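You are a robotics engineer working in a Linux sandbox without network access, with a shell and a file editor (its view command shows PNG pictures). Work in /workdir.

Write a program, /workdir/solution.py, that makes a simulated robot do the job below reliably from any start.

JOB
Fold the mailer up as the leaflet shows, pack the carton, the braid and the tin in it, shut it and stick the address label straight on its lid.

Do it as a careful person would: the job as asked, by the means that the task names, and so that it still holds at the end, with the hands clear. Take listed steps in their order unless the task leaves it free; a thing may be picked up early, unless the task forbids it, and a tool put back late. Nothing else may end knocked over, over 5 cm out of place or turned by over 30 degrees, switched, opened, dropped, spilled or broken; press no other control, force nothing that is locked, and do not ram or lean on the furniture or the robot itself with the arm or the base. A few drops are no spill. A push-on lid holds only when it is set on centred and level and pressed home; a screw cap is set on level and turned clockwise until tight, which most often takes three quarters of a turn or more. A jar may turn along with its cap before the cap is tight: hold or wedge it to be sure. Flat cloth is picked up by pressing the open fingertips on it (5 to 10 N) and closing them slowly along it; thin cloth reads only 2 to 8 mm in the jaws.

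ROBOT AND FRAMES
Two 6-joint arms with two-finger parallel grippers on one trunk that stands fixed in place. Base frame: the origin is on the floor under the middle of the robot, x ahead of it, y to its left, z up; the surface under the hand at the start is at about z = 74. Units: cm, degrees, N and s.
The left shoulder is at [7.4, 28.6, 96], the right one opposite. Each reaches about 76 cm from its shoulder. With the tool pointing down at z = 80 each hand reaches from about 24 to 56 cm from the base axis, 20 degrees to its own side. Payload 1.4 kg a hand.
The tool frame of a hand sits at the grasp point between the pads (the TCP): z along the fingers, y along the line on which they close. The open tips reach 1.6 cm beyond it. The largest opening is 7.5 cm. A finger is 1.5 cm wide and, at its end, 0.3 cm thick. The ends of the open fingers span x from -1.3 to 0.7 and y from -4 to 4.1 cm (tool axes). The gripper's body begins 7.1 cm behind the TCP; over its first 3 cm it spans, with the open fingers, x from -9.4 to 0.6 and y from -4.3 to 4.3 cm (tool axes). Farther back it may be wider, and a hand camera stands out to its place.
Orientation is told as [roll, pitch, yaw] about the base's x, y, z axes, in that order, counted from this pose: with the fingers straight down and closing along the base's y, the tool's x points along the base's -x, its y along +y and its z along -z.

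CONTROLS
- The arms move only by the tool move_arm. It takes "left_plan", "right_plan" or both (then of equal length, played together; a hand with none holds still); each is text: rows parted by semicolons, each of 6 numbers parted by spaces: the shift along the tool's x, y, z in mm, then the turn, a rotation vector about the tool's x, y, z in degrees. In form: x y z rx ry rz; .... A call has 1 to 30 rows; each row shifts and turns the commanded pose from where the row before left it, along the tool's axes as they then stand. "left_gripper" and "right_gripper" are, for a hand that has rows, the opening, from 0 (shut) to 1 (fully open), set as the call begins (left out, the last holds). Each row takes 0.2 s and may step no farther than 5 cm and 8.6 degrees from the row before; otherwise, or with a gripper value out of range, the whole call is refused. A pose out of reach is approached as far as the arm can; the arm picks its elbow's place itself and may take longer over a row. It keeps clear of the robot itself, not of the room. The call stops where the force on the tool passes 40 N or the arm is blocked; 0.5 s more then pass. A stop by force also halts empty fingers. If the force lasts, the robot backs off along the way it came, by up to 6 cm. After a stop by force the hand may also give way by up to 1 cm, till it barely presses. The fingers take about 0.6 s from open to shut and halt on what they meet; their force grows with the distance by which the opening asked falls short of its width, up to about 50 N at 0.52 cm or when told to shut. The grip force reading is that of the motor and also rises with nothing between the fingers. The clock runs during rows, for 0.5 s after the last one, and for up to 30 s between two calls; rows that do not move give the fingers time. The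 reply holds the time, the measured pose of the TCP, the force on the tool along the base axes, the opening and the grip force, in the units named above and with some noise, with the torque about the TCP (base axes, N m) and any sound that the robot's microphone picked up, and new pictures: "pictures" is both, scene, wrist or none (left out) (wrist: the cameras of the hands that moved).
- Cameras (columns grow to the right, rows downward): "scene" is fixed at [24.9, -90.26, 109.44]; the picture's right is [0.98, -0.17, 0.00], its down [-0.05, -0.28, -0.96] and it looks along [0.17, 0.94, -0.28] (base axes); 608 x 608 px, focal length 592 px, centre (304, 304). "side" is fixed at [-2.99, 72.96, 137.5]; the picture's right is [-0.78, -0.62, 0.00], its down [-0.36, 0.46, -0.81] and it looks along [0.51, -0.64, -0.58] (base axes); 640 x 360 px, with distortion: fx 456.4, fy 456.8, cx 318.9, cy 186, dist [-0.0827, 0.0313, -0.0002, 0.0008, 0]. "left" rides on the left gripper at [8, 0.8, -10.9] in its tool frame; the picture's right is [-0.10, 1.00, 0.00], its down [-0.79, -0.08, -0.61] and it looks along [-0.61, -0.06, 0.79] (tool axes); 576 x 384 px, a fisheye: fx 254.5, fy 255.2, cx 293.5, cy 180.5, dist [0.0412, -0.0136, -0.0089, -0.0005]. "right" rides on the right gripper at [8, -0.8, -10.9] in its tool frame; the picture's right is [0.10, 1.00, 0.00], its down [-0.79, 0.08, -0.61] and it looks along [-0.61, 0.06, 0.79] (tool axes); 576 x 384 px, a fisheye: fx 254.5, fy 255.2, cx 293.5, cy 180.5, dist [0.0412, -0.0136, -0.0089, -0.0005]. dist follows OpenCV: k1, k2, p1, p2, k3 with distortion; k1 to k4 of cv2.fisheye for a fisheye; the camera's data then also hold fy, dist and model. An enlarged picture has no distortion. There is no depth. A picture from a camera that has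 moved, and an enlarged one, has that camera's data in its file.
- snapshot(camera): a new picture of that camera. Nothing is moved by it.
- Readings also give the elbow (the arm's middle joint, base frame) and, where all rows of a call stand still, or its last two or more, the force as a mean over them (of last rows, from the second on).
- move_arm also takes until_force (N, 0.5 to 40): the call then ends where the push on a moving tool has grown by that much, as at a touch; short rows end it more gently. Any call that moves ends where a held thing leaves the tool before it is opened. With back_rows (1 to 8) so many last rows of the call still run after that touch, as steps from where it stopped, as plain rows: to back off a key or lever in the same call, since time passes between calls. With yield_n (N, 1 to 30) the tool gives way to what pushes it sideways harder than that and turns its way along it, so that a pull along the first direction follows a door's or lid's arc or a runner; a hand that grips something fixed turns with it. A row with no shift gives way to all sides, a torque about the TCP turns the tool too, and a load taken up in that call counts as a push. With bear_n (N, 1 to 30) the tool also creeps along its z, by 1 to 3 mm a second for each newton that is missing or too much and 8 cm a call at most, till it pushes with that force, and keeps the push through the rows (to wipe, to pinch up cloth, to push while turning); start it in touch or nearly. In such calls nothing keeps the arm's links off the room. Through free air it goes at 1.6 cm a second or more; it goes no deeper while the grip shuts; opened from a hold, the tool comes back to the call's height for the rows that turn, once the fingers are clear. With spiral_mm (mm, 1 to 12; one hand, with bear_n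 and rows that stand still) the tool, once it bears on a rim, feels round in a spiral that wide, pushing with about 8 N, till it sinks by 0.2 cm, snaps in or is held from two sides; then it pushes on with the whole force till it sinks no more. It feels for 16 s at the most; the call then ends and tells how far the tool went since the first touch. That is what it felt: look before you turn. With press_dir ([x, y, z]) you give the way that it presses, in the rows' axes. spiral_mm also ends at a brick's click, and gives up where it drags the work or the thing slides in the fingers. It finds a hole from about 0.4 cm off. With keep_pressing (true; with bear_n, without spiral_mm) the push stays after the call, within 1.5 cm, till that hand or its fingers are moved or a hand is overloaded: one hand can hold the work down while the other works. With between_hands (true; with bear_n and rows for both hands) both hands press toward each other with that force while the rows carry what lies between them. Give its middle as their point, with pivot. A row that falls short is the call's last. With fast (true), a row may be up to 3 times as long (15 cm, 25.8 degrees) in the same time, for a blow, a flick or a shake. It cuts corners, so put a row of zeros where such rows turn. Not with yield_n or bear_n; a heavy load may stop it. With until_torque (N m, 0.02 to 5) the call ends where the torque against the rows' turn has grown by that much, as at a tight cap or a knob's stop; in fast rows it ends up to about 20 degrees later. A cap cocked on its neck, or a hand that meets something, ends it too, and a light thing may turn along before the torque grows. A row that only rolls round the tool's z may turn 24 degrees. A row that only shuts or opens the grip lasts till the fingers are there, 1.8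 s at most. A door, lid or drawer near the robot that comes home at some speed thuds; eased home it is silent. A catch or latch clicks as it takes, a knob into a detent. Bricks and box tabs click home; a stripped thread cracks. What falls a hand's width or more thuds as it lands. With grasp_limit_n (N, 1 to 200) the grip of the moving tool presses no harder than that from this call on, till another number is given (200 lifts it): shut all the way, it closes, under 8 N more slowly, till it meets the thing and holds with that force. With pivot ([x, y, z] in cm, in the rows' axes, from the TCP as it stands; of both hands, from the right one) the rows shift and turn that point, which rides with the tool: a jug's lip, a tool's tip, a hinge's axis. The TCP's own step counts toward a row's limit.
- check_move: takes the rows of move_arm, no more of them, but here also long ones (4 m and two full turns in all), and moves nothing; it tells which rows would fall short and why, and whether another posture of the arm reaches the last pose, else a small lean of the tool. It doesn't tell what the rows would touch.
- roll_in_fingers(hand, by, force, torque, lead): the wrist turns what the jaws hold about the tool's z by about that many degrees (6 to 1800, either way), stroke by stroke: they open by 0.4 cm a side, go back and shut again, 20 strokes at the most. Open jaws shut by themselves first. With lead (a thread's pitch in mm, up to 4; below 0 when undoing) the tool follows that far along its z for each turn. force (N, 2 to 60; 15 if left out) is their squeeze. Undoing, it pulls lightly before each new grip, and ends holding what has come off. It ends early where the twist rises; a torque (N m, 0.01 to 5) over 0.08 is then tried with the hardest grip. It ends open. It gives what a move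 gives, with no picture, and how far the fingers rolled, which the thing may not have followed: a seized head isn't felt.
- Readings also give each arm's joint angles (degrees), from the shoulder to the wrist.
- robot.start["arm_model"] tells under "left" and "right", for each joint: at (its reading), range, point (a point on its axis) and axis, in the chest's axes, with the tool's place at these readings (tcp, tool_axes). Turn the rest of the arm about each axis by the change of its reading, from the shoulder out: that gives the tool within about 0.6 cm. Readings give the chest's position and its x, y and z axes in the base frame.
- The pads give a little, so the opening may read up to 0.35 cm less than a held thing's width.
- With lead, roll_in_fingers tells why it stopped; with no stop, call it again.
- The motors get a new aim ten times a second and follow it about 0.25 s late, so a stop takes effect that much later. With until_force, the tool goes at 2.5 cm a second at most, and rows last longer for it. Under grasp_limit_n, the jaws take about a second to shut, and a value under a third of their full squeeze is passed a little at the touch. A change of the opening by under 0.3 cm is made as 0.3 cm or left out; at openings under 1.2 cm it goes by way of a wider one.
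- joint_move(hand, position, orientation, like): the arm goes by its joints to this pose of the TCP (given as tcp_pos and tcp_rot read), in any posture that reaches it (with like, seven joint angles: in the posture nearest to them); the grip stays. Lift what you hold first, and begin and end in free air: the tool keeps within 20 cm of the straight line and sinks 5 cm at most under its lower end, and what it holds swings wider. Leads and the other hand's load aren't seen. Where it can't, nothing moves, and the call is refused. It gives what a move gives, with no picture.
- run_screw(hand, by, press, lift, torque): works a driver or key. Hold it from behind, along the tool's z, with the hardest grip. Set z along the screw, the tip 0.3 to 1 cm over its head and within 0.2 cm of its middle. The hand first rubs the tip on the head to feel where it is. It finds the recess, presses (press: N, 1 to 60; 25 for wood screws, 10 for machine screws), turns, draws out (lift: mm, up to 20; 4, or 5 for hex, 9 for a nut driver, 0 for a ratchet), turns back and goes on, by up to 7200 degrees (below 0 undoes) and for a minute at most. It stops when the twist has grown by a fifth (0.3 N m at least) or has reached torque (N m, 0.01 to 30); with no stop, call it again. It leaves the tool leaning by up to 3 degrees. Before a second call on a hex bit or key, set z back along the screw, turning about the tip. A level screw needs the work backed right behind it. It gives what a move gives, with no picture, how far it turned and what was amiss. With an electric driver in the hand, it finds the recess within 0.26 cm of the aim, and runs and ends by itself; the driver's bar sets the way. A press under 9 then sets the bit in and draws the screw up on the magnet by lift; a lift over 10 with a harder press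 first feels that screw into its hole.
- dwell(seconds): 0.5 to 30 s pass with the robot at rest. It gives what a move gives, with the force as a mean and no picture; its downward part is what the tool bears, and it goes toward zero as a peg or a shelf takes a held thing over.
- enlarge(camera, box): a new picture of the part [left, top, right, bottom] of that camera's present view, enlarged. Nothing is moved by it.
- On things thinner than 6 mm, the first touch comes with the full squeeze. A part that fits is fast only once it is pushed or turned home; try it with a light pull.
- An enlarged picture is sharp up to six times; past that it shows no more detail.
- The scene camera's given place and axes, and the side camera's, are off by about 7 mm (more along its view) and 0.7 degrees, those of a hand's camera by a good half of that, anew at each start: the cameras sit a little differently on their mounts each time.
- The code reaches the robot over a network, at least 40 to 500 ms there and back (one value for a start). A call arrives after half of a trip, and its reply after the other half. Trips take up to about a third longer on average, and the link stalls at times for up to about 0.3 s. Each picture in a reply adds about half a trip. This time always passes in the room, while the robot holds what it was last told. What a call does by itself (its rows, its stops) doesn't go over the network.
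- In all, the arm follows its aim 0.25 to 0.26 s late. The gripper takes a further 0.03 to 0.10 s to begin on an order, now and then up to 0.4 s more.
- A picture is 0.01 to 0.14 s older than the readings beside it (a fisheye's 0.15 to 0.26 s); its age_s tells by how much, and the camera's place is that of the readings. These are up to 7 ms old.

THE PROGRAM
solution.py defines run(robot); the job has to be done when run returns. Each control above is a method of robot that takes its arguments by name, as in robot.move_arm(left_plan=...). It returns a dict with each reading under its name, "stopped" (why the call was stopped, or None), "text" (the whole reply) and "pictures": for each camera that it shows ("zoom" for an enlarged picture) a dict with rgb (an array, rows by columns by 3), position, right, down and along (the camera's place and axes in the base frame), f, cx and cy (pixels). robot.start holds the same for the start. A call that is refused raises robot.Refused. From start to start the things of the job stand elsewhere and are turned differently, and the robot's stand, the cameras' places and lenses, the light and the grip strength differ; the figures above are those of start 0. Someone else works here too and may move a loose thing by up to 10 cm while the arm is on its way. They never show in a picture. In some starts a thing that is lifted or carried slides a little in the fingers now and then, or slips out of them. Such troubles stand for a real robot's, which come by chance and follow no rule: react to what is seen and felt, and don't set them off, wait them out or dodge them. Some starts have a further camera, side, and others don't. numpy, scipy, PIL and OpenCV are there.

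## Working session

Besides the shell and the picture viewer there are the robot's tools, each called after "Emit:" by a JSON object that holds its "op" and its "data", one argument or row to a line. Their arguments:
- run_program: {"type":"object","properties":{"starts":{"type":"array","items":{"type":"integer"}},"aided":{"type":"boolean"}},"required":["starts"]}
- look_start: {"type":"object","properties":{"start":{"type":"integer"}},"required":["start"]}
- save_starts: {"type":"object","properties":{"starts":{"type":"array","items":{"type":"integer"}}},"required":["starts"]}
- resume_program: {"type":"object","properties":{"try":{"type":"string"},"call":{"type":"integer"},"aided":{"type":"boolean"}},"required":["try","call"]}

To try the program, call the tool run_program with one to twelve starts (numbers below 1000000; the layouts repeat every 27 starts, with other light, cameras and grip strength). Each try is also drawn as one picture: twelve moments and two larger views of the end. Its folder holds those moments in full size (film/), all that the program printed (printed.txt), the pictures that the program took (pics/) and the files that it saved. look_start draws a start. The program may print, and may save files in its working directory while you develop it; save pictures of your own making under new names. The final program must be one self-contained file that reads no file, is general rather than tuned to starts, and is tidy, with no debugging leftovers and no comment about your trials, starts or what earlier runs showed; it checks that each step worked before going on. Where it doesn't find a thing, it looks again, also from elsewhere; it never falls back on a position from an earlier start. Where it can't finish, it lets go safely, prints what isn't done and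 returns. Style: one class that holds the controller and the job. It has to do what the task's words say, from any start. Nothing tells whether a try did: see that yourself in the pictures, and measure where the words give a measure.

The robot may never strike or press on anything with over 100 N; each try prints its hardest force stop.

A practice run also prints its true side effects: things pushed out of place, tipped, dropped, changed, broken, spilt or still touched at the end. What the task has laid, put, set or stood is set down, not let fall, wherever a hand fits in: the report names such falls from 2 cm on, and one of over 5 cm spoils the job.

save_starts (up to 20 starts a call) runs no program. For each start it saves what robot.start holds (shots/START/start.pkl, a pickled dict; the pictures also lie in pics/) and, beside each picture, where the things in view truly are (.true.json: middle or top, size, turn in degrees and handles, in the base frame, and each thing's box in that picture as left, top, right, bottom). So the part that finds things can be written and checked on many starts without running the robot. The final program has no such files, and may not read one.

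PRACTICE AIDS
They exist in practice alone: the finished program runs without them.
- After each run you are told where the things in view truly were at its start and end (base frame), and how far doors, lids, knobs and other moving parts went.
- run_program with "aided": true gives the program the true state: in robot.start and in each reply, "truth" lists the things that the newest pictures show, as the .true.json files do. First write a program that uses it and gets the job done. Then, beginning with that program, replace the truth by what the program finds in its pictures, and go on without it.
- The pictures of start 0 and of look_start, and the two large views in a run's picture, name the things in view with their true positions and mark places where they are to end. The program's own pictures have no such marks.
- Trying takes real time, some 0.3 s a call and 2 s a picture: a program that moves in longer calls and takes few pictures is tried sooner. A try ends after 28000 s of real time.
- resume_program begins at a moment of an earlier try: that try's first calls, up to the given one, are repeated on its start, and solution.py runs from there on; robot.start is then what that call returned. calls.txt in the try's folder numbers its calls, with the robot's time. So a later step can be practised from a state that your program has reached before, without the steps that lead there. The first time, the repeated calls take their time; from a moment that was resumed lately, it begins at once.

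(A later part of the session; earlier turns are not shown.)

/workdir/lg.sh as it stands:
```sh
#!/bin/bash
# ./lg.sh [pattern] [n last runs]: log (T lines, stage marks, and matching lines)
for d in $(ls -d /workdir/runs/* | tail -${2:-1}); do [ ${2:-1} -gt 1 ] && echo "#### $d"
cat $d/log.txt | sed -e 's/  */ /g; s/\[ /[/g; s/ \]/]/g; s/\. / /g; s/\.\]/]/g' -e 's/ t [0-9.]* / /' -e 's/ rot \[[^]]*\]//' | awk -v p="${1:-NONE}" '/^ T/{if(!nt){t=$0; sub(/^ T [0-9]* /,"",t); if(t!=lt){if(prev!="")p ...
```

Emit:
{"op": "run_program", "data": {
  "starts": [3,8],
  "aided": true
}}

```text
start 3: the program ran to its end; ended at 77 s after 47 calls; force stops 0; side effects: none; picture: runs/071_start3/film.png
truly, at the start (base frame, cm): mailer middle [37.0, 0.9, 74.1], turned -111.0 degrees; carton middle [28.5, -33.3, 75.2], turned -82.0 degrees; mailer inside top [37.4, 0.8, 74.3], turned -111.0 degrees; braid middle [36.7, -32.6, 75.2], turned -89.0 degrees; tin middle [45.0, -31.8, 75.2], turned -77.0 degrees; address label middle [35.5, 46.3, 81.5], turned -120.0 degrees; label feeder middle [39.0, 44.2, 77.7], turned -120.0 degrees; mailer right inner wall middle [29.5, -18.6, 74.1], turned to 0.0 degrees (shut 90.0, open 0.0); mailer right wall top middle [30.9, -14.9, 74.1], turned to 0.0 degrees (shut 90.0, open 0.0); order tray middle [36.7, -32.6, 74.6], turned -85.0 degrees; mailer right outer wall middle [32.3, -11.2, 74.1], turned to -0.0 degrees (shut 90.0, open 0.0); mailer right back ear middle [41.0, -12.7, 74.1], turned to 0.0 degrees (shut 90.0, open 0.0); mailer right front ear middle [24.9, -6.5, 74.1], turned to -0.0 degrees (shut 90.0, open 0.0); mailer left inner wall middle [44.4, 20.4, 74.1], turned to 0.0 degrees (shut 90.0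, open 0.0); mailer right lid wing middle [49.3, -15.4, 74.1], turned to 0.0 degrees (shut 90.0, open 0.0); mailer left front ear middle [32.9, 14.6, 74.1], turned to -0.0 degrees (shut 90.0, open 0.0)
truly, at the end (base frame, cm): mailer middle [36.6, 1.2, 74.2], turned -94.0 degrees; carton middle [28.5, -33.3, 75.2], turned -82.0 degrees; mailer inside top [37.0, 1.1, 74.3], turned -94.0 degrees; braid middle [36.7, -32.6, 75.2], turned -89.0 degrees; tin middle [45.0, -31.8, 75.2], turned -77.0 degrees; address label middle [35.5, 46.3, 81.5], turned -120.0 degrees; mailer left front ear middle [28.7, 13.0, 74.2], turned to 0.0 degrees (shut 90.0, open 0.0); mailer right front ear middle [27.3, -9.5, 74.2], turned to 0.0 degrees (shut 90.0, open 0.0); mailer right outer wall middle [35.8, -11.8, 74.2], turned to 0.0 degrees (shut 90.0, open 0.0); mailer left outer wall middle [37.5, 14.1, 74.2], turned to 0.0 degrees (shut 90.0, open 0.0); mailer right wall top middle [35.6, -15.8, 74.2], turned to 0.0 degrees (shut 90.0, open 0.0); mailer left wall top middle [37.7, 18.1, 74.2], turned to 0.0 degrees (shut 90.0, open 0.0); mailer right inner wall middle [35.3, -19.7, 74.2], turned to -0.0 degrees (shut 90.0, open 0.0); mailer front wall middle [27.9, 1.7, 74.2], turned to 0.0 degrees (shut 90.0, open 0.0); mailer left inner wall middle [38.0, 22.0, 74.2], turned to 0.0 degrees (shut 90.0, open 0.0); mailer right back ear middle [44.5, -10.6, 74.2], turned to 0.0 degrees (shut 90.0, open 0.0)
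truly, parts that move: mailer right inner wall turns from 90 (shut) to 0 (open) degrees: 0 at the start, 0 to 0 on the way, -0 at the end; mailer right wall top turns from 90 (shut) to 0 (open) degrees: 0 at the start, 0 to 0 on the way, 0 at the end; mailer right outer wall turns from 90 (shut) to 0 (open) degrees: -0 at the start, -0 to -0 on the way, 0 at the end; mailer right back ear turns from 90 (shut) to 0 (open) degrees: 0 at the start, 0 to 0 on the way, 0 at the end; mailer right front ear turns from 90 (shut) to 0 (open) degrees: -0 at the start, -0 to -0 on the way, 0 at the end; mailer left inner wall turns from 90 (shut) to 0 (open) degrees: 0 at the start, 0 to 0 on the way, 0 at the end; mailer right lid wing turns from 90 (shut) to 0 (open) degrees: 0 at the start, 0 to 0 on the way, 0 at the end; mailer left front ear turns from 90 (shut) to 0 (open) degrees: -0 at the start, -0 to -0 on the way, 0 at the end

start 8: the program ran to its end; ended at 90 s after 47 calls; force stops 0; side effects: none; picture: runs/071_start8/film.png
truly, at the start (base frame, cm): mailer middle [45.6, -2.4, 74.1], turned -133.0 degrees; carton middle [43.1, -43.1, 75.2], turned -88.0 degrees; mailer inside top [45.9, -2.6, 74.3], turned -133.0 degrees; braid middle [51.3, -43.2, 75.2], turned -95.0 degrees; tin middle [59.6, -43.4, 75.2], turned -83.0 degrees; address label middle [44.3, 27.4, 81.5], turned -69.0 degrees; label feeder middle [48.1, 28.9, 77.7], turned -69.0 degrees; mailer left front ear middle [46.9, 11.8, 74.1], turned to -0.0 degrees (shut 90.0, open 0.0); order tray middle [51.3, -43.2, 74.6], turned -91.0 degrees; mailer front wall middle [39.2, 3.6, 74.1], turned to 0.0 degrees (shut 90.0, open 0.0); mailer right inner wall middle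 [31.4, -17.6, 74.1], turned to 0.0 degrees (shut 90.0, open 0.0)
truly, at the end (base frame, cm): mailer middle [37.2, -3.9, 74.2], turned -94.0 degrees; carton middle [43.1, -43.1, 75.2], turned -88.0 degrees; mailer inside top [37.6, -3.9, 74.3], turned -94.0 degrees; braid middle [51.3, -43.2, 75.2], turned -95.0 degrees; tin middle [59.6, -43.4, 75.2], turned -83.0 degrees; address label middle [44.3, 27.4, 81.5], turned -69.0 degrees; mailer left front ear middle [29.3, 7.9, 74.2], turned to 0.1 degrees (shut 90.0, open 0.0); mailer right front ear middle [27.8, -14.6, 74.2], turned to 0.0 degrees (shut 90.0, open 0.0); mailer right outer wall middle [36.4, -16.9, 74.2], turned to -0.0 degrees (shut 90.0, open 0.0); mailer left outer wall middle [38.0, 9.1, 74.2], turned to -0.0 degrees (shut 90.0, open 0.0); mailer right wall top middle [36.1, -20.8, 74.2], turned to 0.2 degrees (shut 90.0, open 0.0); mailer left wall top middle [38.3, 13.1, 74.2], turned to 0.0 degrees (shut 90.0, open 0.0); mailer right inner wall middle [35.9, -24.7, 74.2], turned to 0.1 degrees (shut 90.0, open 0.0); mailer front wall middle [28.5, -3.3, 74.2], turned to 0.0 degrees (shut 90.0, open 0.0); mailer left inner wall middle [38.5, 17.0, 74.2], turned to 0.0 degrees (shut 90.0, open 0.0); mailer right back ear middle [45.1, -15.7, 74.2], turned to 0.0 degrees (shut 90.0, open 0.0)
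truly, parts that move: mailer left front ear turns from 90 (shut) to 0 (open) degrees: -0 at the start, -0 to 0.1 on the way, 0.1 at the end; mailer front wall turns from 90 (shut) to 0 (open) degrees: 0 at the start, 0 to 0 on the way, 0 at the end; mailer right inner wall turns from 90 (shut) to 0 (open) degrees: 0 at the start, 0 to 0.1 on the way, 0.1 at the end; mailer right wall top turns from 90 (shut) to 0 (open) degrees: 0 at the start, 0 to 0.2 on the way, 0.2 at the end; mailer right outer wall turns from 90 (shut) to 0 (open) degrees: -0 at the start, -0 to -0 on the way, -0 at the end; mailer right back ear turns from 90 (shut) to 0 (open) degrees: 0 at the start, 0 to 0 on the way, 0 at the end; mailer right lid wing turns from 90 (shut) to 0 (open) degrees: 0 at the start, 0 to 0 on the way, 0 at the end; mailer right front ear turns from 90 (shut) to 0 (open) degrees: -0 at the start, -0 to -0 on the way, 0 at the end
```

```bash
cd /workdir; NT=1 ./lg.sh NONE 2 | grep -v "== cal"
```

```text
#### /workdir/runs/071_start3
== look_around from call 0 real 0
== square_up from call 11 real 18
== goal [37 1 -90] [0]
ERR Trouble('the blank would not slide to its working place') square_up:986
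== end at call 47 real 111
#### /workdir/runs/071_start8
== look_around from call 0 real 0
== square_up from call 11 real 19
== goal [37 -3.5 -90] [0]
ERR Trouble('the blank would not slide to its working place') square_up:986
== end at call 47 real 130
```

```bash
cd /workdir; ls; wc -l src/*; cat stages1.txt
```

```text
b.sh
blank0.py
cal7.pkl
core0.py
core1.py
devh.py
dv.py
exp.py
final.sh
fing.py
fit0.py
fit1.py
fit2.py
fit3.py
geo.py
head7.py
lg.sh
lr.sh
mk.sh
mock.py
ov.py
pics
pm.py
runs
shots
show.py
solution.py
src
st1.py
st2.py
st3.py
stages.txt
stages0.txt
stages1.txt
start0
t.py
t2.py
tools_list.py
v
zs.sh
  521 src/0_head.py
  358 src/1_core.py
  107 src/2_drag.py
  253 src/3_fold.py
  145 src/4_pack.py
  110 src/5_lid.py
  124 src/6_label.py
   47 src/7_job.py
    4 src/9_tail.py
 1669 total
look_around; square_up; crease_back_ear('right'); crease_back_ear('left'); stand_front_wall; crease_front_ear('left'); crease_front_ear('right'); raise_back_wall; roll_side('right'); lock_side('right'); change_hands; roll_side('left'); lock_side('left'); set_box_aside; pack; crease_wings; shut_lid; stick_label
```

```bash
cd /workdir; cat src/2_drag.py; cat src/7_job.py
```

```text
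    # ------------------------------------------------------------ placing the blank

    def look_around(self):
        """Brings the hands over the table and takes the first pictures."""
        def station(x, y, z, axes):
            return {hand: self.to_base(pose((SIDE[hand] * y, x, z), axes(hand)), (0, 0, -90)) for hand in HANDS}

        stations = [station(30, 13, 25, across),
                    station(36, 20, 20, lambda hand: along(hand, 0, 10)),
                    station(33, 24, 21, lambda hand: across(hand, 0, -8))]
        ways = {}
        for hand in HANDS:
            now, goal = self.joints(hand), self.inverse(hand, *stations[0][hand][:2])[0]
            ways[hand] = [self.forward(hand, now + (goal - now) * t)[:2] + (np.zeros(6),) for t in (.25, .5, .75)]
        self.drive(ways, step=4)
        for _ in range(2):
            things = slate_things(self.survey(stations), self.place)
            sides = [[thing for thing in things if g * (thing[:, 1].mean() - self.place[1]) > 15] for g in (-1, 1)]
            if all(sides):
                self.tray, self.feeder = (min(side, key=lambda thing: np.linalg.norm(thing.mean(0) - self.place[:2]))
                                          for side in sides)
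                return
            stations = [station(32, 16, 27, across), station(38, 30, 24, lambda hand: across(hand, 0, -8))]
        raise Trouble('the tray and the label feeder were not both found')

    def crowding(self, places, outline):
        """By how much points (u + iv) of the mailer, at each of these places, come too near the tray and the feeder."""
        spots = (places[..., :2] @ [1, 1j])[..., None] + np.exp(1j * np.radians(places[..., 2:])) * outline
        rows, columns = np.clip(spots.real * 4, 0, 399).astype(int), np.clip(spots.imag * 4 + 300, 0, 599).astype(int)
        total = 0
        for thing, room in ((self.tray, 1), (self.feeder, 2)):
            inside = cv2.fillPoly(np.zeros((400, 600), np.uint8), [np.int32(thing[:, ::-1] * 4 + [300, 0])], 1)
            distance = (ndimage.distance_transform_edt(1 - inside) - ndimage.distance_transform_edt(inside)) / 4
            total = total + np.maximum(0, room - distance[rows, columns].min(-1)) ** 1.5
        return total

    def free_place(self, outline, x, y):
        """A place near (x, y), square to the robot, at which these points of the mailer have room."""
        places = np.stack(np.meshgrid(x + np.arange(-1.5, 3, .5), np.arange(-16, 16.1, .5), np.arange(-100, -79, 2.5)), -1)
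        cost = 12 * self.crowding(places, outline) + np.abs(places - [x, y, -90]) @ [3, 1, .7]
        return places.reshape(-1, 3)[cost.argmin()]

    def sliding_path(self, goal):
        """Places through which the blank gets to the goal without sweeping anything aside."""
        detours = np.stack(np.meshgrid(np.arange(-8, 7, 2), np.arange(-8, 9, 2), [-.35, 0, .35]), -1).reshape(-1, 3)
        vias = (self.place + goal) / 2 + detours * [1, 1, goal[2] - self.place[2]]
        paths = np.concatenate([np.linspace(self.place, vias, 7, axis=1), np.linspace(vias, goal, 7, axis=1)[:, 1:]], 1)
        cost = 10 * self.crowding(paths, BLANK).sum(1) + np.abs(detours) @ [1, 1, 6] + 5 * np.maximum(0, 33 - vias[:, 0])
        return paths[cost.argmin(), ::3]

    def press_points(self, path):
        """Two points of the blank, one for each hand, that stay in easy reach all along the path."""
        card = np.zeros((200, 200), np.uint8)
        for panel in PANELS.values():
            cv2.fillPoly(card, [np.int32(np.array(panel[3])[:, ::-1] * 3 + 100)], 1)
        card, best = cv2.erode(card, np.ones((9, 9))), (np.inf, None)
        for u, v, slant in np.ndindex(7, 6, 7):
            line = spin(Z * (10 * slant - 30 - 90 - (path[0, 2] + path[-1, 2]) / 2))[:, 0]
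            points = {hand: np.array([2 * u - 6, 2 * v - 6, CARD]) + SIDE[hand] * 9.5 * line for hand in HANDS}
            if all(card[tuple(np.int32(point[:2] * 3 + 100))] for point in points.values()):
                cost = .1 * np.hypot(2 * u - 6, 2 * v - 9) + .3 * abs(slant - 3)
                for hand, point in points.items():
                    spots = np.array([origin + axes @ point for origin, axes in map(frame_of, path)])
                    far = np.linalg.norm(spots[:, :2] - self.arms[hand]['points'][0, :2], axis=1).max()
                    cost += max(0, far - 46) ** 1.5 / 2 + 2 * max(0, 30 - spots[:, 0].min())
                best = min(best, (cost, points), key=lambda choice: choice[0])
        return best[1]

    def slide(self, path):
        """Drags the flat blank along a path with a fingertip of each hand."""
        square, ways = (0, 0, -90), {}
        for hand, point in self.press_points(path).items():
            spots = [spin(Z * 90) @ (origin + axes @ point - TABLE * Z) for origin, axes in map(frame_of, path)]

            def at(k, up=0, push=(0, 0, 0), hand=hand, spots=spots):
                pitch = self.least_pitch(hand, lambda p: [pose(spots[k] + z * Z, across(hand, 12, p)) for z in (0, 6)],
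                                         range(0, 46, 5), square)
                return self.to_base(pose(spots[k] + up * Z, across(hand, 12, pitch), tip_for(pitch), push), square)

            pulls = [7 * step / max(.4, np.linalg.norm(step)) - 8 * Z for step in np.diff(spots, axis=0)]
            last = len(spots) - 1
            ways[hand] = ([at(0, 7), at(0, 1)], [at(0, -.2), at(0, -.1, -8 * Z), at(0, -.1, pulls[0])],
                          [at(k + 1, -.1, pull) for k, pull in enumerate(pulls)],
                          [at(last, -.1, -8 * Z), at(last, .3), at(last, 1), at(last, 8)])
        for k, (step, hold) in enumerate(((3, 0), (.4, 0), (1, 1), (3, 0))):
            self.drive({hand: ways[hand][k] for hand in HANDS}, {hand: 0 for hand in HANDS}, step, hold)

    def station(self, u, v, z, axes):
        return {hand: self.to_base(pose((SIDE[hand] * u, v, z), axes(hand))) for hand in HANDS}

    def square_up(self):
        """Brings the blank to its working place and calibrates the arms there."""
        elbow_room = [u + 1j * v for u in (-23, 19) for v in range(-10, 17, 2)]
        goal = self.free_place(np.r_[BLANK, elbow_room], np.clip(37, self.place[0] - 12, self.place[0] + 4), 0)
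        for _ in range(5):
            if (np.abs(goal - self.place) < [.8, .8, 2]).all():
                self.survey([self.station(15, -4, 11, lambda hand: along(hand, 0, 15)),
                             self.station(9, -6, 12, lambda hand: along(hand, 25, -5)),
                             self.station(12, -1, 10, lambda hand: across(hand, 35, 0)),
                             self.station(10, 2, 12, lambda hand: across(hand, 10, 25))])
                if (np.abs(goal - self.place) < [2, 2, 5]).all():
                    return
            self.slide(self.sliding_path(goal))
            self.place = goal
            self.survey([self.station(11, -6, 17, lambda hand: across(hand, 5, -5))])
        raise Trouble('the blank would not slide to its working place')

    # ------------------------------------------------------------ the job

    def fold(self):
        """Folds the flat blank into an open box with both side walls locked."""
        self.crease_back_ear('right')
        self.crease_back_ear('left')
        self.stand_front_wall()
        self.crease_front_ear('left')
        self.crease_front_ear('right')
        self.raise_back_wall()
        self.roll_side('right')
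        self.lock_side('right')
        self.change_hands()
        self.roll_side('left')
        self.lock_side('left')

    def withdraw(self):
        """Puts down what is carried, opens both hands and lifts them clear."""
        for hand in HANDS:
            try:
                here = lifted(self.aim[hand], 0)
                if self.carrying and hand == 'right':
                    self.drive({hand: [lifted(here, Z * (TABLE + 2 - here[0][2]))]}, step=1, until_force=8)
            except Trouble:
                pass
            try:
                here, self.carrying = self.where(hand), None
                self.drive({hand: [here] * 3 + [lifted(here, Z * max(0, TABLE + 16 - here[0][2]))]},
                           {hand: min(OPENING, self.gap(hand) + 1.5)}, step=2)
            except Trouble as trouble:
                print(f'The {hand} hand is not clear: {trouble}.')

    def run(self):
        steps = [('fold the mailer', (self.look_around, self.square_up, self.fold)),
                 ('pack the carton, the braid and the tin', (self.set_box_aside, self.pack)),
                 ('shut the lid', (self.crease_wings, self.shut_lid)),
                 ('stick the label on', (self.stick_label,))]
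        for k, (_, parts) in enumerate(steps):
            try:
                for part in parts:
                    part()
            except (Trouble, self.robot.Refused) as trouble:
                print(f'Stopped because {trouble}. Not done:', '; '.join(name for name, _ in steps[k:]) + '.')
                self.withdraw()
                return
        print('The mailer is folded, packed, shut and labelled.')
```

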